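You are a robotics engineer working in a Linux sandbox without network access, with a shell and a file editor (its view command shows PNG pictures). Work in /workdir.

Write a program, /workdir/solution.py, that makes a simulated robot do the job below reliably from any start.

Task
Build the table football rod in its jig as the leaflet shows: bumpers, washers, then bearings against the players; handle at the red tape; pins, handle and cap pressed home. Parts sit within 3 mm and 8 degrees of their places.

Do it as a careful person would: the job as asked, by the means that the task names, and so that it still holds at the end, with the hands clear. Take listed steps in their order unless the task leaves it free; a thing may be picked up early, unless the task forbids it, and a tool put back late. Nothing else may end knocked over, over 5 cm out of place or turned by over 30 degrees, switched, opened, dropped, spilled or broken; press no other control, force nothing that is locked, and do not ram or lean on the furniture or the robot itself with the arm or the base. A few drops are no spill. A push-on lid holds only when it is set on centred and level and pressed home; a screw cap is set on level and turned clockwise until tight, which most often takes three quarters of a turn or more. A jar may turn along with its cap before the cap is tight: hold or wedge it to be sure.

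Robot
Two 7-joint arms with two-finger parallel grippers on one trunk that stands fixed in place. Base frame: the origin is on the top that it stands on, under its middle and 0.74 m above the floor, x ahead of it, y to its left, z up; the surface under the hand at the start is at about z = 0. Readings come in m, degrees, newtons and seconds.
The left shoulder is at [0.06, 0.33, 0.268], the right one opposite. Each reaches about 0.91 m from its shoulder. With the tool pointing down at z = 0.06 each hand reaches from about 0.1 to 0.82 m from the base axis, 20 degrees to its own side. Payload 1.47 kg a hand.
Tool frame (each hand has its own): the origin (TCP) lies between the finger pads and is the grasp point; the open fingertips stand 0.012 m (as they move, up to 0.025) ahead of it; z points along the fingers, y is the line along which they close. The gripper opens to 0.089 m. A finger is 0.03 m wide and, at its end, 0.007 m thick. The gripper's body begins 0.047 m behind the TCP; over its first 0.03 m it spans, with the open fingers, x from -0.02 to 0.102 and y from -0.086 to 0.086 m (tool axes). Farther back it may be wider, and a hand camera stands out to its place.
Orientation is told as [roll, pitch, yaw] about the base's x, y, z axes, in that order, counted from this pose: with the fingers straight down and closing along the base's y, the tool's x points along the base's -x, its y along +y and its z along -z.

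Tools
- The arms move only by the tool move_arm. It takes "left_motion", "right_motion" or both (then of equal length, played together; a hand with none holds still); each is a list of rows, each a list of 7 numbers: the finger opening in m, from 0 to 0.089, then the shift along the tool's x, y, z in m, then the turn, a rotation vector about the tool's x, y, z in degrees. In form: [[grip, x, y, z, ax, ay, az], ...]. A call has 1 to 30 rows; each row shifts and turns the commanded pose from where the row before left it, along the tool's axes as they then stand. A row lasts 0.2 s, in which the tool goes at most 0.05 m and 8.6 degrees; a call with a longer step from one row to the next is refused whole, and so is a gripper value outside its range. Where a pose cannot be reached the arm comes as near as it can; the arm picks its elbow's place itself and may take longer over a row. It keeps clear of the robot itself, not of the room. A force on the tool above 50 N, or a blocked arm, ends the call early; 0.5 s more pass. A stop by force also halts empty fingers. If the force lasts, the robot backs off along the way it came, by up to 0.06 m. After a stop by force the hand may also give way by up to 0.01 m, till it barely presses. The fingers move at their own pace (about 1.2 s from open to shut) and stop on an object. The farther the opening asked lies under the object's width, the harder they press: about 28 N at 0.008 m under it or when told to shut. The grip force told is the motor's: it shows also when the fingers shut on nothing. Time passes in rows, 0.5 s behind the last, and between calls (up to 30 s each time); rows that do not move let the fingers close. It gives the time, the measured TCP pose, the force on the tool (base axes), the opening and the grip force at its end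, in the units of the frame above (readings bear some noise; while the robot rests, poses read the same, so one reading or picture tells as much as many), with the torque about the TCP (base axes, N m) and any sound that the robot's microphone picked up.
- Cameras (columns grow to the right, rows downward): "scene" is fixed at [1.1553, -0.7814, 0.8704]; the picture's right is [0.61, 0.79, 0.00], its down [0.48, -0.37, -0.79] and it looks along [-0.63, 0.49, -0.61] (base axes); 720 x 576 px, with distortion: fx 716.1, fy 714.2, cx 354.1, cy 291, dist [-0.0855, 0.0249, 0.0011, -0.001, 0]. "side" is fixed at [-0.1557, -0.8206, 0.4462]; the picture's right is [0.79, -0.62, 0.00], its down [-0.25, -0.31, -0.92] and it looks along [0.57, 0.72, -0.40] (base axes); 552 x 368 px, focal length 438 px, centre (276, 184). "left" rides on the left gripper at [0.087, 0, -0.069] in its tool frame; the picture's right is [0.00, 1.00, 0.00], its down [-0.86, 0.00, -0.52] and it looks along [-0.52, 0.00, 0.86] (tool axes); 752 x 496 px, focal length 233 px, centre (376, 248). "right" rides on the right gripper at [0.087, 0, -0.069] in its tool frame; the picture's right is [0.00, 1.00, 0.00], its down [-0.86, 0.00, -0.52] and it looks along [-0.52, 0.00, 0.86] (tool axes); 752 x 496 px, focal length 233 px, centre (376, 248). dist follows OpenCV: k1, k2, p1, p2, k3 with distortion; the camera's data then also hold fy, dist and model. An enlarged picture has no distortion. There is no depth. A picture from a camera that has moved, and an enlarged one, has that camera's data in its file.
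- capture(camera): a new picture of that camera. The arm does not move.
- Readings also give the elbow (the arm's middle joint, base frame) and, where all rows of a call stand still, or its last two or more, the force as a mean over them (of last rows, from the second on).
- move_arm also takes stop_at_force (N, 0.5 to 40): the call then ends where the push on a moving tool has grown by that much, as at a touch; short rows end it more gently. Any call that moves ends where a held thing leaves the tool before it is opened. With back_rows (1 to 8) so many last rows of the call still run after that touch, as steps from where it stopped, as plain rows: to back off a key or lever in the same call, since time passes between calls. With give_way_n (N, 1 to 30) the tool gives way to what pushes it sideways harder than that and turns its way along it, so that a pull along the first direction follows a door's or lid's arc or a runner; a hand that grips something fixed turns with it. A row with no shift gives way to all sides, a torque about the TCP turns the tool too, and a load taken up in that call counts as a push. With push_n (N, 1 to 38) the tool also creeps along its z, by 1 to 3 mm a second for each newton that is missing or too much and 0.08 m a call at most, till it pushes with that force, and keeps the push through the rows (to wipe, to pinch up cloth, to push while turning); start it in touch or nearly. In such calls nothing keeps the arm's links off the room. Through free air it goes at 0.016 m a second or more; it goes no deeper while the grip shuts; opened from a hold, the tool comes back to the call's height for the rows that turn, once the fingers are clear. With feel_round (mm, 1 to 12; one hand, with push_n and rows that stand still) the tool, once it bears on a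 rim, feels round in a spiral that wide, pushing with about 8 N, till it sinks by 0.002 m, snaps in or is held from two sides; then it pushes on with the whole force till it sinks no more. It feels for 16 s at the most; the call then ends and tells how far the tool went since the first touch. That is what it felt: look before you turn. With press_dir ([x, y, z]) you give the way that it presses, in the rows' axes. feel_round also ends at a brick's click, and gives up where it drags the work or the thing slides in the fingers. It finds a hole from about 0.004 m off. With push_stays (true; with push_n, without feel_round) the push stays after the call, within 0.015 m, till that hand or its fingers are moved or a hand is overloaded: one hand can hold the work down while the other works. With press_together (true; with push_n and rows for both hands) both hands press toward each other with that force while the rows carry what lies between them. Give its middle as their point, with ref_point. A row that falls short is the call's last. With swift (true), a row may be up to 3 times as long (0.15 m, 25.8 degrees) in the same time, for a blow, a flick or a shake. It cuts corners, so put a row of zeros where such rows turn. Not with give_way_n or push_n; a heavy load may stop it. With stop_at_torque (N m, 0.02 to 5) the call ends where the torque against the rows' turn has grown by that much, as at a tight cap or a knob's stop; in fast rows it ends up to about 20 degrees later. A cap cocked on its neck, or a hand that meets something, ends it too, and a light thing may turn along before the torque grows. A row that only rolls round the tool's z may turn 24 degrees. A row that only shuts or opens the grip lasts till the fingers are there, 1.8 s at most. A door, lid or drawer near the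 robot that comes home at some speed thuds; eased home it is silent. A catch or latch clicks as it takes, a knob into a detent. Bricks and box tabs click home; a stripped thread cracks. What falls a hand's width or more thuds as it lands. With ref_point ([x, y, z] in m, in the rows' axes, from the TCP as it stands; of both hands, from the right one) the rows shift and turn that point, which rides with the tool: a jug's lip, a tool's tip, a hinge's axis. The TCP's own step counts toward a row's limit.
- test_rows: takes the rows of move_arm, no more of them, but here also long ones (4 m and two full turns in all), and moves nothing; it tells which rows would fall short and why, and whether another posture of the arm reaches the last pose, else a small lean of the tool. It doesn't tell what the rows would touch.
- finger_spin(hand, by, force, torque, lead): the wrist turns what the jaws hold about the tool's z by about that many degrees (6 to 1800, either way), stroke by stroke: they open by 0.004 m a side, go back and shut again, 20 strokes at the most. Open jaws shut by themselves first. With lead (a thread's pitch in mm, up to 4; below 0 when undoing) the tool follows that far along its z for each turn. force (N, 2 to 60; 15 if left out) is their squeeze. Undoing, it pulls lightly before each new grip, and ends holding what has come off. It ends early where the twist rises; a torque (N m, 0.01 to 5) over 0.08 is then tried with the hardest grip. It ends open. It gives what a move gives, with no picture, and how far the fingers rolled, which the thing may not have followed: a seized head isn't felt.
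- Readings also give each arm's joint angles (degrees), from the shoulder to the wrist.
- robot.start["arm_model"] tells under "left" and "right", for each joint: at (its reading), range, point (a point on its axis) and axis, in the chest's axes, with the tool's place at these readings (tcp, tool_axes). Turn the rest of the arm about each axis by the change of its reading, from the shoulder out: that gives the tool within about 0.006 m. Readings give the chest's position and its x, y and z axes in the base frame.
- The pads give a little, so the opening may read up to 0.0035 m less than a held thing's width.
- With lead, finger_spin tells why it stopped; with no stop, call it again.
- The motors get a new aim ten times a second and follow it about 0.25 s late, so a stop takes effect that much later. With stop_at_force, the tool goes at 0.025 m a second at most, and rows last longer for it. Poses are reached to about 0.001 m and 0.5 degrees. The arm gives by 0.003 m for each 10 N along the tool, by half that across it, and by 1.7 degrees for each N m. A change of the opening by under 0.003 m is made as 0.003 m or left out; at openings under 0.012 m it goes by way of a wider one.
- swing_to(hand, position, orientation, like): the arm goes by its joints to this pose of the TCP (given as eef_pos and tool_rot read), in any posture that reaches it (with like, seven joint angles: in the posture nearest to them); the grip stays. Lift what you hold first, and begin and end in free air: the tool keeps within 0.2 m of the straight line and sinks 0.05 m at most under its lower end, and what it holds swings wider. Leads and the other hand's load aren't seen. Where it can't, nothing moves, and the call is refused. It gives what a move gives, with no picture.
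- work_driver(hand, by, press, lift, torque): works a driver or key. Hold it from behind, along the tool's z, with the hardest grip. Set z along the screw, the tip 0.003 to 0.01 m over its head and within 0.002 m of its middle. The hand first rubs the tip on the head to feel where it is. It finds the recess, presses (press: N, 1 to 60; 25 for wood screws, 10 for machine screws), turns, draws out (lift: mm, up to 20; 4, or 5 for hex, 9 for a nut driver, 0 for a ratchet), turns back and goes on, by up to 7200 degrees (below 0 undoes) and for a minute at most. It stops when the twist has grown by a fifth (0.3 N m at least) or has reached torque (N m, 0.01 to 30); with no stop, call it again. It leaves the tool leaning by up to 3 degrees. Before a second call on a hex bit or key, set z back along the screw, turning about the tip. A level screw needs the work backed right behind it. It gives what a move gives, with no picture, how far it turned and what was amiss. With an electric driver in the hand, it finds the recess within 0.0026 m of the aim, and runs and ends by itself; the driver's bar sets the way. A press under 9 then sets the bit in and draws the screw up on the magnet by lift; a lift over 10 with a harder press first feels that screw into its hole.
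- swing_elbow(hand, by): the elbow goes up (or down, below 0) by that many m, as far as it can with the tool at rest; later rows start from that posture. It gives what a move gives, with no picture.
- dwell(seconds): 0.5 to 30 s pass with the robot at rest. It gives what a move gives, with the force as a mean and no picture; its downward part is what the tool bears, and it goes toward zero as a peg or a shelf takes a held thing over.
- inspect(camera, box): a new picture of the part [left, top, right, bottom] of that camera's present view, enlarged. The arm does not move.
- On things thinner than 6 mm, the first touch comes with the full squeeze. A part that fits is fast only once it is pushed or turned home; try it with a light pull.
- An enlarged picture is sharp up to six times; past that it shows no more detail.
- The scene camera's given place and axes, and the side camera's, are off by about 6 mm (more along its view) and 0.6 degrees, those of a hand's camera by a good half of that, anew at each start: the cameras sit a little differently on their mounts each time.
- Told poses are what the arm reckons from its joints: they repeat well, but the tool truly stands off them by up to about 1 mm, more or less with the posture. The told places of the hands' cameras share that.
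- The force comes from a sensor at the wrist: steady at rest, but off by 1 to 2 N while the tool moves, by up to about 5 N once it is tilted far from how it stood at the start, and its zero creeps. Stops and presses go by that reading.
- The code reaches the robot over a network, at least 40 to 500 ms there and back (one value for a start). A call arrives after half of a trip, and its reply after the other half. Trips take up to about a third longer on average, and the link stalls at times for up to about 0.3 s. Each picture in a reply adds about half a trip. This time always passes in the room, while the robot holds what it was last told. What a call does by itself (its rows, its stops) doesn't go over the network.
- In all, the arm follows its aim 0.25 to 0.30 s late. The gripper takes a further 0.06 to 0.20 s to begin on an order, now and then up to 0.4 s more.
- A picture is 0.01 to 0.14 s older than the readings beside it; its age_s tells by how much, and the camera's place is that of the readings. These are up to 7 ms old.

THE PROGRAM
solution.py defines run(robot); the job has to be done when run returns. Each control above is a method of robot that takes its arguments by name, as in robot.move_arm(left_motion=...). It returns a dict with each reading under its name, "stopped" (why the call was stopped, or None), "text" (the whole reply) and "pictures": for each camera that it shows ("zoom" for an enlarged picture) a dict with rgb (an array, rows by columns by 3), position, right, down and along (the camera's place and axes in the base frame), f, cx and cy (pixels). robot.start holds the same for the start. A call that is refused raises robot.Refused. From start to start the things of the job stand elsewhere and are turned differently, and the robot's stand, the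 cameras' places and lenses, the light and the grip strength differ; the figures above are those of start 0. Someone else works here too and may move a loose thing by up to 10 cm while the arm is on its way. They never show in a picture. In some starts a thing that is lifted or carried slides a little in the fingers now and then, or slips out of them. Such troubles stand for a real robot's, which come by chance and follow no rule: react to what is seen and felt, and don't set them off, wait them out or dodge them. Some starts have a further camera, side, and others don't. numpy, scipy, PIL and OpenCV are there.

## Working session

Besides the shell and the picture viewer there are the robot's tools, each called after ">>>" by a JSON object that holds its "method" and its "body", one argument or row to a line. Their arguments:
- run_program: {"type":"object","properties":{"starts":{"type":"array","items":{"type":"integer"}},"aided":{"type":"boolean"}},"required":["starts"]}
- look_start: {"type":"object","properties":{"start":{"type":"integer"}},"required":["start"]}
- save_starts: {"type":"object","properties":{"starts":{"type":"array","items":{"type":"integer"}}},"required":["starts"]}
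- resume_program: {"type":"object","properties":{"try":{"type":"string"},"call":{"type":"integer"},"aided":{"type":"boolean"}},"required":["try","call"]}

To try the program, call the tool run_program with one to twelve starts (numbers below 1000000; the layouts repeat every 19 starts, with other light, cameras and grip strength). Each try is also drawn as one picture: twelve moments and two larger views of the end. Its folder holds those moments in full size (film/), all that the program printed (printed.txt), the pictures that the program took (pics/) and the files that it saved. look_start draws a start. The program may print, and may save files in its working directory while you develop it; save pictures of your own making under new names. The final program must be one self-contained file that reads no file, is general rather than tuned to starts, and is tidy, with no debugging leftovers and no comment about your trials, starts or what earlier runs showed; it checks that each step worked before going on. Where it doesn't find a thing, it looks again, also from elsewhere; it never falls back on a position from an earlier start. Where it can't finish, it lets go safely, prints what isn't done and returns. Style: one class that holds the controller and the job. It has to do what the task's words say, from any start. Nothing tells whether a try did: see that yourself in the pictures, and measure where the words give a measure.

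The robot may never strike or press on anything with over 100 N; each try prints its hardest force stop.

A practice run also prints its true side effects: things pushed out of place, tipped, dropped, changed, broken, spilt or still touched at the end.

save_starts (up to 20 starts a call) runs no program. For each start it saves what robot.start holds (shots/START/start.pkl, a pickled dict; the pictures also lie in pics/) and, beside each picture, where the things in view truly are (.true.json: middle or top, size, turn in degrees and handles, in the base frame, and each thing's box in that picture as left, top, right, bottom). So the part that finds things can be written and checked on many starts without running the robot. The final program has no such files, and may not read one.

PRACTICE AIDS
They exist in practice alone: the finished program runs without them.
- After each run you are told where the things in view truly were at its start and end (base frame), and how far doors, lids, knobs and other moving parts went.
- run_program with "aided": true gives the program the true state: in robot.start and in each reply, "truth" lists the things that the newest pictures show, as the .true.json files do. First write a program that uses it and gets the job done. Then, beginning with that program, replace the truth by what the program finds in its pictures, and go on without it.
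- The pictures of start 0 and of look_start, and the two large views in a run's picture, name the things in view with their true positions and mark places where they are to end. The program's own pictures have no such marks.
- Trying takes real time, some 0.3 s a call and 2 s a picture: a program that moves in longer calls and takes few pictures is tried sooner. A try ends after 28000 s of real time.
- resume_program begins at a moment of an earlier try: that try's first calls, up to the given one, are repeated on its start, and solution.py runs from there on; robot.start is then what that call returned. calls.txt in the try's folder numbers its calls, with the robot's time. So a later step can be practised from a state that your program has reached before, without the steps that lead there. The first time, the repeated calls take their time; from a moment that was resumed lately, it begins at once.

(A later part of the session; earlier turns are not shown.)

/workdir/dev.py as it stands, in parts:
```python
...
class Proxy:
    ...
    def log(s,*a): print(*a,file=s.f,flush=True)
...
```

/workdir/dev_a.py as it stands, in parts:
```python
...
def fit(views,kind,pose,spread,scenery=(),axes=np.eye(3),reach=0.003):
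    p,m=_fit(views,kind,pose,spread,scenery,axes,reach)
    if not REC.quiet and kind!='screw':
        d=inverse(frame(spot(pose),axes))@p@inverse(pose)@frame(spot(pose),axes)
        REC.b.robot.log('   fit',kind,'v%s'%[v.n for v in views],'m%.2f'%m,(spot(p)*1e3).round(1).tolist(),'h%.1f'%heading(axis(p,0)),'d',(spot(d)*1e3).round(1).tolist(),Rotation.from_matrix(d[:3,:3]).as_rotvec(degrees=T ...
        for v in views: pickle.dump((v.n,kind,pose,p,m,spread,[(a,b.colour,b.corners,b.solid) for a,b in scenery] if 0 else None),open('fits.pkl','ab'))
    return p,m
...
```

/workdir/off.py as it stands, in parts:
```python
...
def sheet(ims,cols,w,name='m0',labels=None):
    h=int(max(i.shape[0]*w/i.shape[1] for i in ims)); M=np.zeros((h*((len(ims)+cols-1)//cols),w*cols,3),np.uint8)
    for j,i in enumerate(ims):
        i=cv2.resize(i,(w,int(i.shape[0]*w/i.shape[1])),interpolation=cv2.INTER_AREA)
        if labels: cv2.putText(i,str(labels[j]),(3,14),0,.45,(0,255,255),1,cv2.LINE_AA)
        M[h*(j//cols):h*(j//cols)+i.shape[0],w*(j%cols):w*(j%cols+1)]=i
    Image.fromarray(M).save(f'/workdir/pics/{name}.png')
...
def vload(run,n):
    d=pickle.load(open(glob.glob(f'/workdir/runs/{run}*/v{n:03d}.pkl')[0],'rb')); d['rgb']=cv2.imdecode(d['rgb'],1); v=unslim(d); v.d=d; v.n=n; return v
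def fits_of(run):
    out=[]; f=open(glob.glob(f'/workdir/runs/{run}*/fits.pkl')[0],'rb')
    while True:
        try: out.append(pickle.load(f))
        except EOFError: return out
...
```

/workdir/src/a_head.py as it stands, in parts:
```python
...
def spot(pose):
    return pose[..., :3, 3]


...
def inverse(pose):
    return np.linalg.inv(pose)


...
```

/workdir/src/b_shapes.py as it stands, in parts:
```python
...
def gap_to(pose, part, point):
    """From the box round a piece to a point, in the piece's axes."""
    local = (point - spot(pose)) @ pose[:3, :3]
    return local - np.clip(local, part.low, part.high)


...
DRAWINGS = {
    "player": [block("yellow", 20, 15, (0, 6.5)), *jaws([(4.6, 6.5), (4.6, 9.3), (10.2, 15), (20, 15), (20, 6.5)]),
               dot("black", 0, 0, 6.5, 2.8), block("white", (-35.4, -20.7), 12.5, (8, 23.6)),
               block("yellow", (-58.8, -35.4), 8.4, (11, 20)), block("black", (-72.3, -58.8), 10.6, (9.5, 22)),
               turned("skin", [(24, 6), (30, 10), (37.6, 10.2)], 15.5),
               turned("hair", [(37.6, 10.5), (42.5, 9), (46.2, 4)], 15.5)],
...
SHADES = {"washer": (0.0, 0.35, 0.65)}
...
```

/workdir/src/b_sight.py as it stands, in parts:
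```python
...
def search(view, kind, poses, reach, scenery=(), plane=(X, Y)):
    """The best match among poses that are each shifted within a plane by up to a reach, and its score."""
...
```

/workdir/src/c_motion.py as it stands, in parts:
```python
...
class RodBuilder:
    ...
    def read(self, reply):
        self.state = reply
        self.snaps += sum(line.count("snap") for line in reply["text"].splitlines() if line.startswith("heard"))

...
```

```bash
cd /workdir && cat src/b_sight.py | head -200; cat off.py | head -80; cat t41.py
```

```text
def tone(rgb):
    """Brightness and two hues on a log scale, on which light and colour cast only add a constant."""
    mix = np.array([[0.2, 1.0, 0.0], [0.2, -1.0, 1.0], [0.2, 0.0, -1.0]], np.float32)
    return np.log(np.asarray(rgb, np.float32) + 10.0) @ mix


TONES = {name: tone(rgb) for name, rgb in COLOURS.items()}
MAIN_COLOURS = ["table", "wood", "yellow", "white", "black", "blue", "grey", "red"]
CELL, STRIDE = 0.002, 3


def likeness(seen, expected):
    """1 where a contrast is the expected one, 0 where there is none, below 0 where it is opposite."""
    return 2.0 * (seen * expected).sum(-1) / ((seen ** 2).sum(-1) + (expected ** 2).sum(-1) + 1e-6)


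def sample(image, pixels):
    flat = pixels.reshape(pixels.shape[0], -1, 2).astype(np.float32)
    values = cv2.remap(image, flat[..., 0], flat[..., 1], cv2.INTER_LINEAR, borderMode=cv2.BORDER_REPLICATE)
    return values.reshape(*pixels.shape[:-1], -1)


def depth_of(view, points):
    return (points - spot(view.pose)) @ axis(view.pose, 2)


def in_view(view, points, margin=2.0):
    pixels = project(view, points)
    return ((pixels > margin) & (pixels < view.size - margin)).all(-1) & (depth_of(view, points) > 0.02)


def first_hits(view, pixels, solids):
    """Which of the solids, pairs of a pose and a piece, each line of sight meets first (-1 for none), and how far off."""
    rays, eye = sight(view, pixels), spot(view.pose)
    rays /= np.linalg.norm(rays, axis=1, keepdims=True)
    nearest, owner = np.full(len(rays), np.inf), np.full(len(rays), -1)
    for index, (pose, part) in enumerate(solids):
        middle = placed(pose, part.middle) - eye
        close = np.flatnonzero(middle @ middle - (rays @ middle) ** 2 < ((part.high - part.low) ** 2).sum() / 4)
        if len(close):
            normals = part.planes[:, :3] @ pose[:3, :3].T
            slopes = rays[close] @ normals.T + 1e-12
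            ways = (normals @ (spot(pose) - eye) - part.planes[:, 3]) / slopes
            enter = np.where(slopes < 0, ways, 0.0).max(1)
            hit = (enter < np.where(slopes > 0, ways, np.inf).min(1)) & (enter < nearest[close])
            nearest[close[hit]], owner[close[hit]] = enter[hit], index
    return owner, nearest


def outline(view, kind, pose, scenery=()):
    """The edges that a thing shows in a view: points in its frame, outward normals in the picture,
    pixels to the metre, and the contrasts across them for each of its shades and each ground behind."""
    pieces = DRAWINGS[kind]
    spacing = np.clip(np.linalg.norm(pieces[0].high - pieces[0].low) / 40, 0.0008, 0.005)
    points, normals, owners = [np.zeros((0, 3))], [np.zeros((0, 2))], [np.zeros(0, int)]
    for index, part in enumerate(pieces):
        corners = placed(pose, part.corners)
        if depth_of(view, corners).min() < 0.02:
            continue
        pixels = project(view, corners)
        ring = cv2.convexHull(pixels.astype(np.float32), returnPoints=False)[:, 0]
        after = np.roll(ring, -1)
        sides = pixels[after] - pixels[ring]
        lengths = np.linalg.norm(sides, axis=1) + 1e-9
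        ends = np.cumsum(lengths)
        count = max(12, int(ends[-1] * depth_of(view, corners).mean() / view.f / spacing))
        along = (np.arange(count) + 0.5) * ends[-1] / count
        side = np.searchsorted(ends, along)
        share = ((ends[side] - along) / lengths[side])[:, None]
        points.append(part.corners[ring[side]] * share + part.corners[after[side]] * (1 - share))
        normals.append(sides[side][:, ::-1] * [1, -1] / lengths[side, None])
        owners.append(np.full(count, index))
    points, normals, owners = map(np.concatenate, (points, normals, owners))
    shown = in_view(view, placed(pose, points))
    points, normals, owners = points[shown], normals[shown], owners[shown]
    pixels = project(view, placed(pose, points))
    scale = view.f / depth_of(view, placed(pose, points))
    solids = [(pose, part) for part in pieces] + list(scenery) + view.hidden
    step = normals * scale[:, None] * 0.0004
    inner, outer = first_hits(view, np.concatenate([pixels - step, pixels + step]), solids)[0].reshape(2, -1)
    tones = np.array([TONES[part.colour] for _, part in solids] + [TONES["table"]])
    ground = np.where((outer < 0)[:, None], TONES["wood"], tones[outer])
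    contrasts = np.stack([tones[owners] - X * shade - behind for shade in SHADES.get(kind, (0.0,))
                          for behind in (tones[outer], ground)], 1)
    kept = (inner == owners) & (outer < len(solids) - len(view.hidden)) & (np.linalg.norm(contrasts[:, 0], axis=1) > 0.2)
    return SimpleNamespace(points=points[kept], normals=normals[kept], scale=scale[kept], contrasts=contrasts[kept],
                           share=kept.sum() / max(1, kept.sum() + (~shown).sum()))


def agreement(image, edges, pixels, across):
    """How well the picture shows the edges' contrasts at pixels, given as edges by trials by 2."""
    step = (edges.normals * np.maximum(1.2, across * edges.scale)[:, None])[:, None]
    seen = sample(image, pixels - step) - sample(image, pixels + step)
    return likeness(seen[:, :, None], edges.contrasts[:, None]).max(2)


def search(view, kind, poses, reach, scenery=(), plane=(X, Y)):
    """The best match among poses that are each shifted within a plane by up to a reach, and its score."""
    step = max(0.0015, reach / 8)
    line = np.arange(-reach, reach + 1e-6, step)
    shifts = np.stack(np.meshgrid(line, line), -1).reshape(-1, 2)
    best = poses[0], -1.0
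    for pose in poses:
        edges = outline(view, kind, pose, scenery)
        if len(edges.points) >= 10:
            points = placed(pose, edges.points)
            pixels = project(view, points)
            slopes = np.stack([project(view, points + way * 0.001) - pixels for way in plane], 1) / 0.001
            scores = agreement(view.tones, edges, pixels[:, None] + shifts @ slopes, step).mean(0)
            scores *= min(1.0, edges.share + 0.3)
            if scores.max() > best[1]:
                best = shifted(pose, shifts[scores.argmax()] @ np.array(plane)), float(scores.max())
    return best


def trace(view, edges, pose, reach):
    """Where the picture shows each edge, within a reach of its place, and how surely."""
    offsets = np.linspace(-reach, reach, 25)
    pixels = project(view, placed(pose, edges.points))[:, None] + (
        edges.normals * edges.scale[:, None])[:, None] * offsets[:, None]
    step = (edges.normals * np.maximum(0.8, 0.00025 * edges.scale)[:, None])[:, None]
    rise = np.linalg.norm(sample(view.smooth, pixels - step) - sample(view.smooth, pixels + step), axis=2)
    sure = np.maximum(agreement(view.tones, edges, pixels, 0.0008), 0.0)
    merit = np.sqrt(rise) * sure ** 2 * np.exp(-0.3 * (offsets / reach) ** 2)
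    near = np.abs(offsets - offsets[merit.argmax(1)][:, None]) <= np.maximum(0.0005, 1.5 / edges.scale)[:, None]
    weights = near * rise ** 4 + 1e-9
    weights /= weights.sum(1, keepdims=True)
    return (pixels * weights[..., None]).sum(1), (sure * weights).sum(1)


def fit(views, kind, pose, spread, scenery=(), axes=np.eye(3), reach=0.003):
    """Fits a thing's pose to its edges in some views; returns the pose and a mark from 0 to 1.

    The spread tells how far it may be off along and about the axes, in mm and degrees."""
    sigma = np.array(spread, float) * ([MM] * 3 + [np.pi / 180] * 3)
    pivot = frame(spot(pose), axes)
    values = np.zeros(6)

    def moved(values):
        return pivot @ twist(values * sigma) @ inverse(pivot) @ pose

    def misses(trial, found):
        return np.concatenate([((project(view, placed(trial, edges.points)) - pixels) * edges.normals).sum(1)
                               / edges.scale for view, edges, pixels, _ in found])

    for width in np.geomspace(reach, 0.0012, 3 if reach < 0.005 else 5):
        found = [(view, outline(view, kind, moved(values), scenery)) for view in views]
        found = [(view, edges, *trace(view, edges, moved(values), width)) for view, edges in found if len(edges.points)]
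        if sum(len(edges.points) for _, edges, _, _ in found) < 10:
            return pose, 0.0
        sure = np.concatenate([row[3] for row in found])
        for _ in range(4):
            miss = misses(moved(values), found)
            slopes = np.column_stack([(misses(moved(values + 0.01 * step), found) - miss) / 0.01 if free else 0 * miss
                                      for step, free in zip(np.eye(6), sigma)])
            weights = sure ** 2 / (1.0 + (miss / (width / 3)) ** 2) * 12.0 / len(miss) / 0.0003 ** 2
            values -= np.linalg.solve(slopes.T * weights @ slopes + np.eye(6), slopes.T @ (weights * miss) + values)
    loose = 0.0005 + 0.5 / np.concatenate([edges.scale for _, edges, _, _ in found])
    return moved(values), float(np.mean(sure / (1.0 + (misses(moved(values), found) / loose) ** 4)))


@lru_cache(maxsize=None)
def skin(kind, count):
    """Points strewn evenly over a thing's bare surface, with their normals and the numbers of their pieces."""
    pieces, chance = DRAWINGS[kind], np.random.default_rng(0)
    hulls = [ConvexHull(part.corners) for part in pieces]
    faces = np.concatenate([hull.points[hull.simplices] for hull in hulls])
    normals = np.concatenate([hull.equations[:, :3] for hull in hulls])
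    owners = np.repeat(np.arange(len(hulls)), [len(hull.simplices) for hull in hulls])
    areas = np.cumsum(np.linalg.norm(np.cross(faces[:, 1] - faces[:, 0], faces[:, 2] - faces[:, 0]), axis=1))
    chosen = np.searchsorted(areas, (np.arange(count) + 0.5) * areas[-1] / count)
    points = (chance.dirichlet(np.ones(3), count)[..., None] * faces[chosen]).sum(1) + normals[chosen] * 5e-5
    bare = np.all([(points @ part.planes[:, :3].T + part.planes[:, 3]).max(1) > 0 for part in pieces], 0)
    return points[bare], normals[chosen][bare], owners[chosen][bare]


def surprises(view, kind, scenery):
    """On a coarse grid of pixels: how much better each piece of a thing explains the picture than what is known
    to be there, and how far off that is."""
    pixels = np.stack(np.meshgrid(*[np.arange(0.0, size, STRIDE) for size in view.size]), -1)
    solids = list(scenery) + view.hidden
    owner, distance = first_hits(view, pixels.reshape(-1, 2), solids)
    known = np.array([TONES[part.colour] for _, part in solids] + [TONES["table"]])[owner].reshape(*pixels.shape[:2], 3)
    seen = sample(view.tones, pixels)
    seen -= np.median(seen - known, (0, 1))

    def alike(tones):
        return np.exp(-0.5 * (((seen - tones) / [0.4, 0.2, 0.35]) ** 2).sum(2))

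    gains = np.stack([alike(TONES[part.colour]) for part in DRAWINGS[kind]], -1) - alike(known)[..., None]
    return np.pad(gains, ((1, 1), (1, 1), (0, 0))), np.pad(distance.reshape(pixels.shape[:2]), 1)


def gains_at(view, surprise, local, owners):
    """The surprises at points that are told in a camera's frame, for the pieces that they belong to."""
    gains, distance = surprise
    cells = (view.centre + view.f * local[..., :2] / np.maximum(local[..., 2:], 0.01)) / STRIDE + 1.5
    column, row = np.moveaxis(np.clip(cells, 0, np.array(distance.shape[::-1]) - 1).astype(int), -1, 0)
    return gains[row, column, owners] * (np.linalg.norm(local, axis=-1) < distance[row, column] + 0.002)
# offline: a builder on a saved start
import glob,pickle,time,sys
for _f in sorted(glob.glob('/workdir/src/[a-y]_*.py')): _src=globals().get('_src','')+open(_f).read()
exec(compile(_src,'/workdir/solution.py','exec'))
np.set_printoptions(precision=4,suppress=True,linewidth=160)
def builder(s=0): return RodBuilder(SimpleNamespace(start=pickle.load(open(f'/workdir/shots/{s}/start.pkl','rb'))))
def ckpt(path,cls=None):
    start,d,n=pickle.load(open(path,'rb')); cls=cls or RodBuilder; b=cls.__new__(cls); b.setbacks=[]; b.__dict__.update(d); b.walls=[(p,piece(q.colour,q.corners*1e3)) for p,q in b.walls]; b.table=np.pad(b.table,((0,0),((860-b.table.shape[1])//2,)*2)); b.robot=SimpleNamespace(start=start); return b
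from PIL import Image
def overlay(view,items,size=None,crop=None):
    im=np.clip(view.smooth,0,255).astype(np.uint8).copy(); k=2; im=cv2.resize(im,None,fx=k,fy=k,interpolation=cv2.INTER_CUBIC); allp=[]
    for it in items:
        kind,pose=it[:2]; e=outline(view,kind,pose,it[2] if len(it)>2 else ())
        if not len(e.points): continue
        p=(project(view,placed(pose,e.points))+.5)*k-.5; allp.append(p)
        for q in p: cv2.circle(im,tuple(np.round(q*8).astype(int)),12,(0,255,0),-1,cv2.LINE_AA,3)
    if crop and allp:
        p=np.concatenate(allp); c=(p.min(0)+p.max(0))/2; r=(p.max(0)-p.min(0)).max()*crop/2+10
        im=cv2.warpAffine(im,np.array([[200/r,0,200-c[0]*200/r],[0,200/r,200-c[1]*200/r]]),(400,400),flags=cv2.INTER_AREA)
    return im
def sheet(ims,cols,w,name='m0',labels=None):
    h=int(max(i.shape[0]*w/i.shape[1] for i in ims)); M=np.zeros((h*((len(ims)+cols-1)//cols),w*cols,3),np.uint8)
    for j,i in enumerate(ims):
        i=cv2.resize(i,(w,int(i.shape[0]*w/i.shape[1])),interpolation=cv2.INTER_AREA)
        if labels: cv2.putText(i,str(labels[j]),(3,14),0,.45,(0,255,255),1,cv2.LINE_AA)
        M[h*(j//cols):h*(j//cols)+i.shape[0],w*(j%cols):w*(j%cols+1)]=i
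    Image.fromarray(M).save(f'/workdir/pics/{name}.png')
def unslim(d):
    v=make_view(dict(rgb=d['rgb'],f=d['f'],cx=d['centre'][0]+.5,cy=d['centre'][1]+.5),d['pose'],[(d['tool'],p) for p in finger_pieces(d['width'])],d['hand']); return v
def data(s):
    D=pickle.load(open(glob.glob(f'/workdir/runs/01[09]_start{s}/data.pkl')[0],'rb'))
    if 'tiles' in D:
        c=[t for t in D['truth'] if t['name']=='player rod'][0]['centre'][1]
        return [make_view(p,told_pose(p),[],h) for i,(h,p) in enumerate(D['tiles']) if i%3!=1],[make_view(p,told_pose(p),[],h) for h,p in D['cal']],c
    return [unslim(d) for d in D['survey']],[unslim(d) for d in D['cal']],D['c']
SETS=(1,6,16,105,106,111,20,14,4,37)
def vload(run,n):
    d=pickle.load(open(glob.glob(f'/workdir/runs/{run}*/v{n:03d}.pkl')[0],'rb')); d['rgb']=cv2.imdecode(d['rgb'],1); v=unslim(d); v.d=d; v.n=n; return v
def fits_of(run):
    out=[]; f=open(glob.glob(f'/workdir/runs/{run}*/fits.pkl')[0],'rb')
    while True:
        try: out.append(pickle.load(f))
        except EOFError: return out
def big(v,kind,pose,r=0.022,at=None,gamma=.6,cut=0,draw=True):
    c=placed(pose,extent(kind)[0] if at is None else at); m=project(v,c); R=v.f*r/depth_of(v,c); k=300/R
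    A=np.array([[k,0,300-m[0]*k],[0,k,300-m[1]*k]]); im=cv2.warpAffine(v.d['rgb'],A,(600,600),flags=cv2.INTER_CUBIC); im=(255*(im/255.)**gamma).astype(np.uint8)
    for part in DRAWINGS[kind]*draw:
        if depth_of(v,placed(pose,part.corners)).min()<.02: continue
        p=project(v,placed(pose,part.corners))@A[:,:2].T+A[:,2]; h=cv2.convexHull((p*16).astype(np.int32)); cv2.polylines(im,[h],True,(0,255,0),1,cv2.LINE_AA,4)
    return im[:,cut:600-cut]
import glob,re,collections,numpy as np
D=collections.defaultdict(list)
for f in sorted(glob.glob('runs/0[5-8]*/log.txt')):
    if f[5:8]<'057': continue
    L=open(f).read().split('\n')
    for i,l in enumerate(L):
        if l.startswith('  INHAND'):
            k=l.split()[1]; ms=[float(re.search(r' m([-\d.]+)',x).group(1)) for x in L[i-2:i] if x.startswith('   fit')]
            v=re.search(r'v\[(\d+)\]',L[i-1])
            if len(ms)==2: D[k].append((ms[0],ms[1],'SLID' in l,f[5:17],v.group(1),l.split(None,3)[3]))
for k,r in D.items():
    ok=np.array([x[0] for x in r if not x[2]]); print(k,len(ok),np.percentile(ok,[0,3,10,50]).round(2))
    for x in [x for x in r if x[2]][:7]: print('    ',*x[:2],*x[3:])
```

```bash
cd /workdir && cat dev.py | head -120; for s in 317 335 331 313 327; do echo == $s; grep -B2 "INHAND cap" runs/081_start$s/log.txt | grep -v "^--" | cut -c1-110 | head -9; done
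```

```text
import pickle, os, sys, time, traceback
np.set_printoptions(precision=4,suppress=True,linewidth=160)
class Proxy:
    def __init__(s,robot,start):
        s.r=robot; s.start=start; s.f=open('log.txt','a'); s.n=0; s.Refused=robot.Refused; s.truth={}; s.pics=[]
    def log(s,*a): print(*a,file=s.f,flush=True)
    def __getattr__(s,name):
        fn=getattr(s.r,name)
        def call(**k):
            s.n+=1
            try: r=fn(**k)
            except s.r.Refused as e:
                s.log(s.n,name,'REFUSED',e); raise
            if 'truth' in r: s.truth=r['truth']
            who='<'.join(f.name for f in traceback.extract_stack()[-2:-7:-1] if f.name not in('run','<module>'))
            if name=='inspect': s.log(s.n,'inspect',k['camera'],who); return r
            if 'time' not in r: return r
            hs=[h for h in HANDS if k.get('hand')==h or h+'_motion' in k] or HANDS
            opt={a:b for a,b in k.items() if a not in('left_motion','right_motion','hand','position','orientation','like')}
            s.log(s.n,'%.0fs'%r['time'],who,opt or '',*['%s p%s r%s F%s w%.1f/%.0f'%(h[0].upper(),np.round(np.array(r[h+'_eef_pos'])*1e3,1).tolist(),r[h+'_tool_rot'],r[h+'_contact_force'],r[h+'_grip_width']*1e3,r[h+'_grasp_force']) for h in hs],
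                  ('q%s'%np.round(r[hs[0]+'_joint angles']).astype(int).tolist() if name=='swing_to' else ''), 'STOP '+str(r['stopped'])[:150] if r['stopped'] else '',
                  ' | '.join(l[:260] for l in r['text'].split('\n') if not l.startswith(('left_','right_','chest','time')) and l.strip() and 'joints allow' not in l and 'stops so far' not in l and (not r['stopped'] or 'heard' in l)))
            return r
        return call
def dump(b,name):
    d={k:v for k,v in b.__dict__.items() if k!='robot' and not callable(v)}
    pickle.dump((b.robot.start,d,b.robot.n),open(name+'.pkl','wb')); b.robot.log('CHECKPOINT',name,b.robot.n)
def restore(cls,robot,path):
    start,d,n=pickle.load(open(path,'rb')); b=cls.__new__(cls); b.snaps=0; b.setbacks=[]; b.__dict__.update(d); b.walls=[(p,piece(q.colour,q.corners*1e3)) for p,q in b.walls]; b.table=np.pad(b.table,((0,0),((860-b.table.shape[1])//2,)*2)); b.robot=Proxy(robot,start); b.robot.n=n; return b
== 317
   fit cap v[105] m0.55 [439.8, 0.7, 60.7] h-89.8 d [-0.9, 0.1, 0.6] [0.0, 0.0, 0.0]
   fit cap v[105] m0.57 [439.8, 1.1, 60.3] h-89.8 d [-1.3, 0.0, 2.5] [-0.0, -0.3, 0.0]
  INHAND cap ok [-0.9  0.1  0.6] 0.0
   fit cap v[107] m0.25 [307.9, 384.3, 95.7] h-89.8 d [-0.3, -0.1, -0.3] [0.0, -0.1, 0.0]
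   fit cap v[107] m0.26 [307.9, 384.7, 96.5] h-89.8 d [0.4, -0.1, 0.1] [-0.0, -2.8, 0.0]
  INHAND cap SLID [0. 0. 0.] 0.0
   fit cap v[108] m0.65 [139.9, -0.3, 61.1] h90.3 d [-0.1, -0.0, -0.1] [-0.0, -0.0, -0.1]
   fit cap v[108] m0.63 [140.0, -1.4, 61.4] h90.3 d [0.5, -0.0, -0.9] [-0.0, -5.8, -0.2]
  INHAND cap ok [-0.1 -0.  -0.1] 0.1
== 335
   fit cap v[100] m0.80 [439.7, -0.7, 61.1] h-89.8 d [-1.0, 0.1, -0.2] [0.0, -0.1, -0.0]
   fit cap v[100] m0.78 [439.7, -0.1, 62.0] h-89.8 d [-0.4, 0.1, 1.8] [0.0, 0.0, 0.0]
  INHAND cap ok [-1.   0.1 -0.2] 0.1
   fit cap v[102] m0.19 [309.3, 383.7, 96.7] h-89.8 d [-0.9, 0.1, -0.9] [0.0, -0.3, 0.0]
   fit cap v[102] m0.19 [309.2, 383.4, 96.7] h-89.9 d [-0.7, -0.0, -0.9] [0.0, 0.9, 0.2]
  INHAND cap SLID [0. 0. 0.] 0.0
   fit cap v[103] m0.59 [140.3, 0.1, 61.4] h90.2 d [-0.5, -0.3, -0.1] [-0.0, 0.4, -0.1]
   fit cap v[103] m0.58 [140.3, -0.1, 61.5] h90.4 d [-0.3, -0.3, -0.3] [-0.0, 1.0, -0.3]
  INHAND cap ok [-0.5 -0.3 -0.1] 0.4
== 331
   fit cap v[110] m0.51 [440.2, 1.7, 60.8] h-89.9 d [-1.1, -0.2, 0.6] [-0.0, 0.0, 0.0]
   fit cap v[110] m0.55 [440.2, 1.8, 60.5] h-89.9 d [-1.2, -0.2, 0.9] [0.0, -3.3, 0.0]
  INHAND cap ok [-1.1 -0.2  0.6] 0.0
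   fit cap v[112] m0.27 [309.1, 383.7, 96.1] h-89.9 d [-0.4, 0.0, -0.5] [0.0, 0.0, 0.1]
   fit cap v[112] m0.23 [309.0, 382.6, 96.2] h-90.2 d [-1.0, -0.1, -0.1] [0.0, 3.9, 0.4]
  INHAND cap SLID [0. 0. 0.] 0.0
   fit cap v[113] m0.55 [139.7, 0.3, 60.7] h90.2 d [-0.0, -0.1, 0.0] [-0.0, -0.2, -0.1]
   fit cap v[113] m0.56 [139.7, 0.9, 60.5] h90.3 d [-0.4, -0.2, 0.5] [-0.0, -0.9, -0.3]
  INHAND cap ok [-0.  -0.1  0. ] 0.2
== 313
   fit cap v[169] m0.63 [439.8, 0.8, 60.7] h-90.1 d [-0.4, 0.2, 0.4] [0.0, -0.0, -0.0]
   fit cap v[169] m0.59 [439.9, 0.4, 61.3] h-90.1 d [-0.1, 0.2, 1.4] [0.0, -1.0, -0.1]
  INHAND cap ok [-0.4  0.2  0.4] 0.0
   fit cap v[171] m0.32 [306.9, 384.4, 96.2] h-89.6 d [-0.5, -0.0, -0.9] [-0.0, -0.6, -0.0]
   fit cap v[171] m0.28 [306.9, 384.8, 96.7] h-89.6 d [0.3, -0.0, -0.2] [-0.0, -2.6, -0.1]
  INHAND cap SLID [0. 0. 0.] 0.0
   fit cap v[172] m0.62 [139.9, 0.1, 61.4] h90.3 d [-0.1, -0.1, 0.0] [-0.0, 0.2, -0.0]
   fit cap v[172] m0.64 [139.9, -1.0, 61.8] h90.3 d [0.4, -0.1, -0.7] [-0.0, -5.4, -0.1]
  INHAND cap ok [-0.1 -0.1  0. ] 0.2
== 327
   fit cap v[111] m0.60 [439.2, 79.7, 60.9] h-90.0 d [-0.3, 0.3, 0.3] [-0.0, -0.1, -0.0]
   fit cap v[111] m0.61 [439.2, 79.2, 61.9] h-89.9 d [0.3, 0.4, -0.7] [-0.0, -2.2, -0.1]
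  INHAND cap ok [-0.3  0.3  0.3] 0.1
   fit cap v[113] m0.71 [309.1, 484.5, 95.3] h-89.9 d [0.3, 0.3, 0.3] [0.0, 0.1, 0.0]
   fit cap v[113] m0.55 [309.3, 485.2, 93.5] h-90.0 d [-0.2, 0.1, -0.9] [0.0, -1.1, 0.1]
  INHAND cap ok [0.3 0.3 0.3] 0.1
   fit cap v[114] m0.38 [309.3, 469.7, 45.3] h-90.0 d [-0.1, 0.1, -0.0] [-0.0, 0.1, -0.0]
   fit cap v[114] m0.39 [309.4, 469.7, 46.9] h-90.0 d [-0.1, 0.1, 1.5] [-0.0, 2.6, -0.0]
  INHAND cap ok [-0.1  0.1 -0. ] 0.1
```

```bash
cd /workdir && cat dev_a.py | head -70; cat > t42.py <<'E'
exec(open('off.py').read())
ims=[];lab=[]
for run,n in (('081_start317',107),('081_start335',102),('081_start331',112),('081_start313',171),('081_start327',113),('081_start327',114)):
    v=vload(run,n); F=[f for f in fits_of(run) if f[0]==[n] or (isinstance(f[0],list) and f[0]==[n])] if 0 else None
    ims.append(v.d['rgb']); lab.append(run[-3:]+' '+str(n))
sheet(ims,3,400,labels=lab)
print(fits_of('081_start317')[0].__class__, len(fits_of('081_start317')[0]))
E
python3 t42.py
```

```text
# dev: records pictures, fits and steps
_mv,_fit=make_view,fit
PEEK=();TRU=()
REC=SimpleNamespace(n=0,b=None,quiet=0,mark=0)
def make_view(picture,pose,hidden,hand=None):
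    v=_mv(picture,pose,hidden,hand); v.rgb=picture['rgb']; return v
def fit(views,kind,pose,spread,scenery=(),axes=np.eye(3),reach=0.003):
    p,m=_fit(views,kind,pose,spread,scenery,axes,reach)
    if not REC.quiet and kind!='screw':
        d=inverse(frame(spot(pose),axes))@p@inverse(pose)@frame(spot(pose),axes)
        REC.b.robot.log('   fit',kind,'v%s'%[v.n for v in views],'m%.2f'%m,(spot(p)*1e3).round(1).tolist(),'h%.1f'%heading(axis(p,0)),'d',(spot(d)*1e3).round(1).tolist(),Rotation.from_matrix(d[:3,:3]).as_rotvec(degrees=True).round(1).tolist())
        for v in views: pickle.dump((v.n,kind,pose,p,m,spread,[(a,b.colour,b.corners,b.solid) for a,b in scenery] if 0 else None),open('fits.pkl','ab'))
    return p,m
_hunt=hunt
def hunt(*a):
    r=_hunt(*a); REC.mark=r[1]; return r
class Dev(RodBuilder):
    def enlarge(s,hand,box):
        REC.b=s; v=RodBuilder.enlarge(s,hand,box); s.count=v.n=getattr(s,'count',0)+1
        pickle.dump(dict(rgb=cv2.imencode('.png',v.rgb)[1],f=v.f,centre=v.centre,pose=v.pose,hand=hand,tool=s.pose(hand),width=s.width(hand),things=[(t.name,t.kind,t.pose) for t in s.things],held={h:x and (x[0].name,x[1]) for h,x in s.held.items()}),open('v%03d.pkl'%v.n,'wb'))
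        s.robot.log('   pic',v.n); return v
    def detect(s,views,kind,*a):
        REC.quiet=1; r=RodBuilder.detect(s,views,kind,*a); REC.quiet=0
        s.robot.log('  DETECT',kind,[((spot(p)*1e3).round().astype(int).tolist(),round(heading(axis(p,0))),round(m,2)) for m,p in r]); return r
    def look_in_hand(s,hand,toward=None):
        g=s.held[hand][1]; k=s.held[hand][0].kind; v=RodBuilder.look_in_hand(s,hand,toward); d=inverse(s.held[hand][1])@g
        s.robot.log('  INHAND',k,'ok' if v else 'SLID',(spot(inverse(s.held[hand][1]))-spot(inverse(g))).round(4)*1e3,round(angle_between(d,np.eye(4)),1)); return v
    def find_again(s,thing):
        was=spot(thing.pose); RodBuilder.find_again(s,thing); s.robot.log('  FOUND',thing.name,(was*1e3).round(),'->',(spot(thing.pose)*1e3).round(),'upright'*int(upright(thing.pose)))
    def look_round(s,thing,place,reach):
        REC.quiet=1; n=getattr(s,'count',0); r=RodBuilder.look_round(s,thing,place,reach); REC.quiet=0
        s.robot.log('  ROUND',thing.name,(place*1e3).round(),reach,'v%d-%d'%(n+1,s.count),r,'m%.2f'%REC.mark,*([(spot(thing.pose)*1e3).round(1),'h%.0f x%.0f z%.0f'%(heading(axis(thing.pose,0)),slope(axis(thing.pose,0)),slope(axis(thing.pose,2)))] if r else []))
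        dump(s,'ck_round%d'%s.count); return r
    def plan(s,thing,*a,**k):
        p=RodBuilder.plan(s,thing,*a,**k)
        if not hasattr(p,'way'): return p
        s.robot.log('  PLAN',thing.name,p.hand,'direct' if p.direct else 'via %s'%(spot(p.goal)*1e3).round(),'%.2f'%p.mark,'w%.0f dem%.2f'%(p.way.width*1e3,p.way.demerit),'pinch'*p.way.slanted,'tilt%.0f'%(90-slope(axis(p.goal,2)))); return p
    def shove(s,thing,plan):
        s.robot.log('  SHOVE',thing.name,plan.hand,(plan.push*1e3).round(),'%.2f'%plan.mark); RodBuilder.shove(s,thing,plan)
    def peek(s,point,span=0.09,hand=None,cams=('scene','side')):
        for c in cams:
            P=s.robot.start['pictures'].get(c)
            if P is None: continue
            v=SimpleNamespace(f=P['f'],centre=np.array([P['cx'],P['cy']]),pose=told_pose(P)); m=project(v,point); h=max(P['rgb'].shape[1]/12,v.f*span/2/depth_of(v,point)); hh=np.array([h,h*.8])
            m=np.clip(m,hh,np.array(P['rgb'].shape[1::-1])-hh)
            im=s.robot.inspect(camera=c,box=[int(x) for x in (*(m-hh),*(m+hh))])['pictures']['zoom']['rgb']; cv2.imwrite('k%04d_%s.png'%(s.robot.n,c),im[...,::-1])
        if hand: im=s.snap(hand,point,0.06).rgb; cv2.imwrite('k%04d_%s.png'%(s.robot.n,hand),im[...,::-1])
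    def feel_down(s,hand,goal,force=3.0):
        kind=s.held[hand][0].kind; r=RodBuilder.feel_down(s,hand,goal,force); s.robot.log('   above %.1f'%(r*1e3))
        if kind in PEEK and spot(goal)[2]>0.04: s.peek(spot(goal)-Z*.018,hand=hand)
        return r
    def insist(s,name,step,*a):
        REC.b=s; dump(s,'ck_'+name.replace(' ','_'))
        if name==getattr(s,'until',None): raise SystemExit
        def logged(*a):
            try: r=step(*a)
            except (Lost,Blocked) as e: s.robot.log('STEP',name,type(e).__name__); print(name,type(e).__name__); raise
            s.robot.log('STEP',name,r,'snaps',s.snaps)
            if TRU: tru(s,*TRU)
            if not r: print(name,'again')
            return r
        RodBuilder.insist(s,name,logged,*a)
def fresh(robot,until=None):
    b=Dev(Proxy(robot,robot.start)); REC.b=b; b.until=until
    try: b.build()
    except SystemExit: pass
    dump(b,'end')
def again(robot,run,name,until=None,ck=None):
    b=restore(Dev,robot,glob.glob(f'/workdir/runs/{run}*/ck_{ck or name}.pkl')[0]); REC.b=b; b.until=until; b.take_stock=lambda:None
    if run=='020':
<class 'tuple'> 7
```

View /workdir/pics/m0.png

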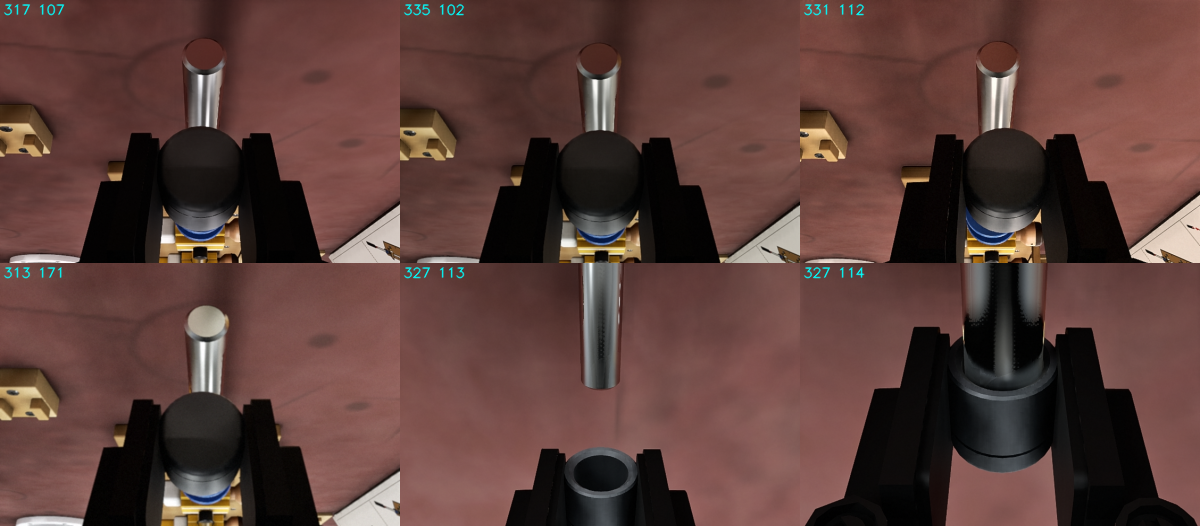

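```bash
cd /workdir && cat > t42.py <<'E'
exec(open('off.py').read())
import re
def scen(v,skip):
    return [(p,part) for n,k,p in v.d['things'] if n not in skip for part in DRAWINGS[k]]
rows=[]
for f in sorted(glob.glob('runs/08[01]*/log.txt'))+sorted(glob.glob('runs/07[5-9]*/log.txt')):
    L=open(f).read().split('\n'); run=f.split('/')[1]; c=0
    for i,l in enumerate(L):
        if l.startswith('  INHAND cap') and c<4:
            c+=1; n=int(re.search(r'v\[(\d+)\]',L[i-1]).group(1)); v=vload(run,n); h=v.d['hand']; name,g=v.d['held'][h]
            tool=v.d['tool']; pose=tool@inverse(g); sc=[x for x in scen(v,[name]) if np.linalg.norm(gap_to(x[0],x[1],spot(pose)))<.12]
            out=[]
            for sh in ((0.,),(0,.35,.65),(0,.6)):
                SHADES['cap']=sh
                p,m=fit([v],'cap',pose,(1.2,.3,1.2,.3,1.5,.7),sc,tool[:3,:3],.002)
                out.append('%.2f %s'%(m,((spot(p)-spot(pose))@tool[:3,:3]*1e3).round(1)))
            print(run,n,h[0],(spot(pose)*1e3).round(),*out)
E
python3 t42.py | cut -c1-150 | head -60
```

```text
080_start305 104 r [440.   0.  61.] 0.82 [-1.4 -0.2  0.8] 0.95 [-1.3 -0.2  0.8] 0.92 [-1.3 -0.2  0.8]
080_start305 106 r [309. 385.  95.] 0.62 [-0.1 -0.3  0.2] 0.95 [-0.1 -0.5  0.3] 0.82 [-0.1 -0.5  0.3]
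080_start305 107 r [310. 370.  45.] 0.50 [-0.1 -0.1 -0.1] 0.91 [ 0.  -0.1 -0.1] 0.87 [ 0.  -0.1 -0.1]
080_start311 113 r [440.   0.  61.] 0.81 [-1.3 -0.1  0.6] 0.95 [-1.2 -0.1  0.5] 0.91 [-1.2 -0.1  0.5]
080_start311 115 l [308. 384.  96.] 0.52 [-0.3 -0.1 -0.1] 0.83 [ 0.6 -0.2 -0.5] 0.82 [ 0.6 -0.2 -0.5]
080_start311 116 l [308. 369.  45.] 0.55 [-0.2 -0.2  0.2] 0.81 [ 0.8 -0.4  0. ] 0.79 [ 0.8 -0.4  0. ]
080_start312 209 r [440.  -0.  61.] 0.80 [-0.6 -0.   0.6] 0.94 [-0.4  0.1  0.5] 0.91 [-0.5  0.   0.5]
080_start312 211 l [307. 385.  96.] 0.47 [-0.2 -0.2  0.1] 0.81 [ 0.8 -0.3 -0.3] 0.79 [ 0.8 -0.3 -0.2]
080_start312 212 l [308. 369.  46.] 0.55 [-0.1  0.1 -0.2] 0.81 [ 1.   0.1 -0.5] 0.78 [ 1.   0.1 -0.5]
080_start316 143 r [440.   0.  61.] 0.61 [-0.3 -0.3  0.4] 0.93 [-0.5 -0.5  0.6] 0.89 [-0.5 -0.5  0.6]
080_start316 145 r [310. 385.  95.] 0.65 [ 0.1  0.  -0. ] 0.94 [ 0.1  0.  -0. ] 0.82 [ 0.1  0.  -0. ]
080_start316 146 r [310. 370.  45.] 0.54 [-0.1 -0.1  0.1] 0.93 [ 0.1 -0.2 -0. ] 0.89 [ 0.1 -0.2 -0. ]
080_start318 120 r [309. 283.  96.] 0.59 [-0.5 -0.   0.5] 0.93 [-0.5 -0.1  0.5] 0.88 [-0.5 -0.1  0.5]
080_start318 121 r [309. 269.  46.] 0.60 [-0.6 -0.1 -0. ] 0.93 [-0.6 -0.1 -0. ] 0.83 [-0.6 -0.1 -0. ]
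081_start313 169 r [440.   0.  61.] 0.63 [-0.4  0.2  0.4] 0.88 [-0.5  0.3  0.6] 0.80 [-0.5  0.3  0.6]
081_start313 171 l [307. 384.  95.] 0.32 [-0.5 -0.  -0.9] 0.65 [ 0.7 -0.2 -0.8] 0.64 [ 0.7 -0.3 -0.7]
081_start313 172 l [140.  -0.  61.] 0.62 [-0.1 -0.1  0. ] 0.92 [ 0.7  0.1 -0.4] 0.85 [ 0.7  0.1 -0.4]
081_start313 178 l [306. 384.  96.] 0.31 [-0.6  0.2 -0.6] 0.65 [ 0.6  0.3 -0.7] 0.64 [ 0.6  0.3 -0.7]
081_start317 105 r [440.  -0.  61.] 0.55 [-0.9  0.1  0.6] 0.96 [-1.   0.1  0.8] 0.83 [-1.   0.1  0.7]
081_start317 107 l [308. 384.  95.] 0.25 [-0.3 -0.1 -0.3] 0.60 [ 0.6 -0.2 -0.5] 0.61 [ 0.6 -0.2 -0.5]
081_start317 108 l [140.  -0.  61.] 0.65 [-0.1 -0.  -0.1] 0.91 [ 0.8  0.2 -0.6] 0.85 [ 0.8  0.2 -0.6]
081_start317 114 l [308. 384.  95.] 0.26 [-0.2 -0.1 -0.4] 0.61 [ 0.7 -0.3 -0.5] 0.60 [ 0.7 -0.3 -0.4]
081_start327 111 r [440.  79.  61.] 0.60 [-0.3  0.3  0.3] 0.87 [-0.6  0.6  0.8] 0.81 [-0.6  0.6  0.7]
081_start327 113 l [309. 485.  96.] 0.71 [0.3 0.3 0.3] 0.97 [0.4 0.5 0.3] 0.84 [0.3 0.4 0.3]
081_start327 114 l [309. 470.  45.] 0.38 [-0.1  0.1 -0. ] 0.89 [-0.6  0.3  0.3] 0.87 [-0.5  0.3  0.3]
081_start331 110 r [440.   1.  61.] 0.51 [-1.1 -0.2  0.6] 0.85 [-0.8 -0.6  0.5] 0.75 [-0.8 -0.6  0.5]
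081_start331 112 l [309. 384.  96.] 0.27 [-0.4  0.  -0.5] 0.57 [ 0.9  0.2 -0.9] 0.55 [ 0.9  0.2 -0.9]
081_start331 113 l [140.   0.  61.] 0.55 [-0.  -0.1  0. ] 0.91 [ 0.8 -0.3 -0.4] 0.83 [ 0.8 -0.3 -0.5]
081_start331 119 l [309. 384.  96.] 0.25 [-0.2 -0.  -0.4] 0.57 [ 1.2  0.1 -0.9] 0.56 [ 1.2  0.1 -0.9]
081_start335 100 r [440.   0.  61.] 0.80 [-1.   0.1 -0.2] 0.95 [-0.9  0.1 -0.3] 0.91 [-0.9  0.1 -0.3]
081_start335 102 l [309. 384.  95.] 0.19 [-0.9  0.1 -0.9] 0.58 [ 0.2  0.5 -0.7] 0.57 [ 0.2  0.5 -0.7]
081_start335 103 l [140.  -0.  61.] 0.59 [-0.5 -0.3 -0.1] 0.93 [ 0.4 -0.2 -0.6] 0.86 [ 0.4 -0.2 -0.6]
081_start335 109 l [309. 384.  96.] 0.32 [-0.9  0.2 -1.2] 0.61 [ 0.6  0.3 -1.5] 0.61 [ 0.6  0.3 -1.5]
077_start285 155 r [440.   0.  61.] 0.76 [-0.6  0.1  0.6] 0.94 [-0.8  0.2  0.8] 0.91 [-0.8  0.2  0.7]
077_start285 162 r [308. 384.  95.] 0.75 [ 0.2  0.2 -0.1] 0.96 [0.1 0.3 0.1] 0.84 [0.1 0.2 0.2]
077_start285 163 r [309. 369.  45.] 0.61 [0.2 0.2 0.4] 0.92 [-0.1  0.2  0.6] 0.87 [-0.1  0.2  0.6]
```

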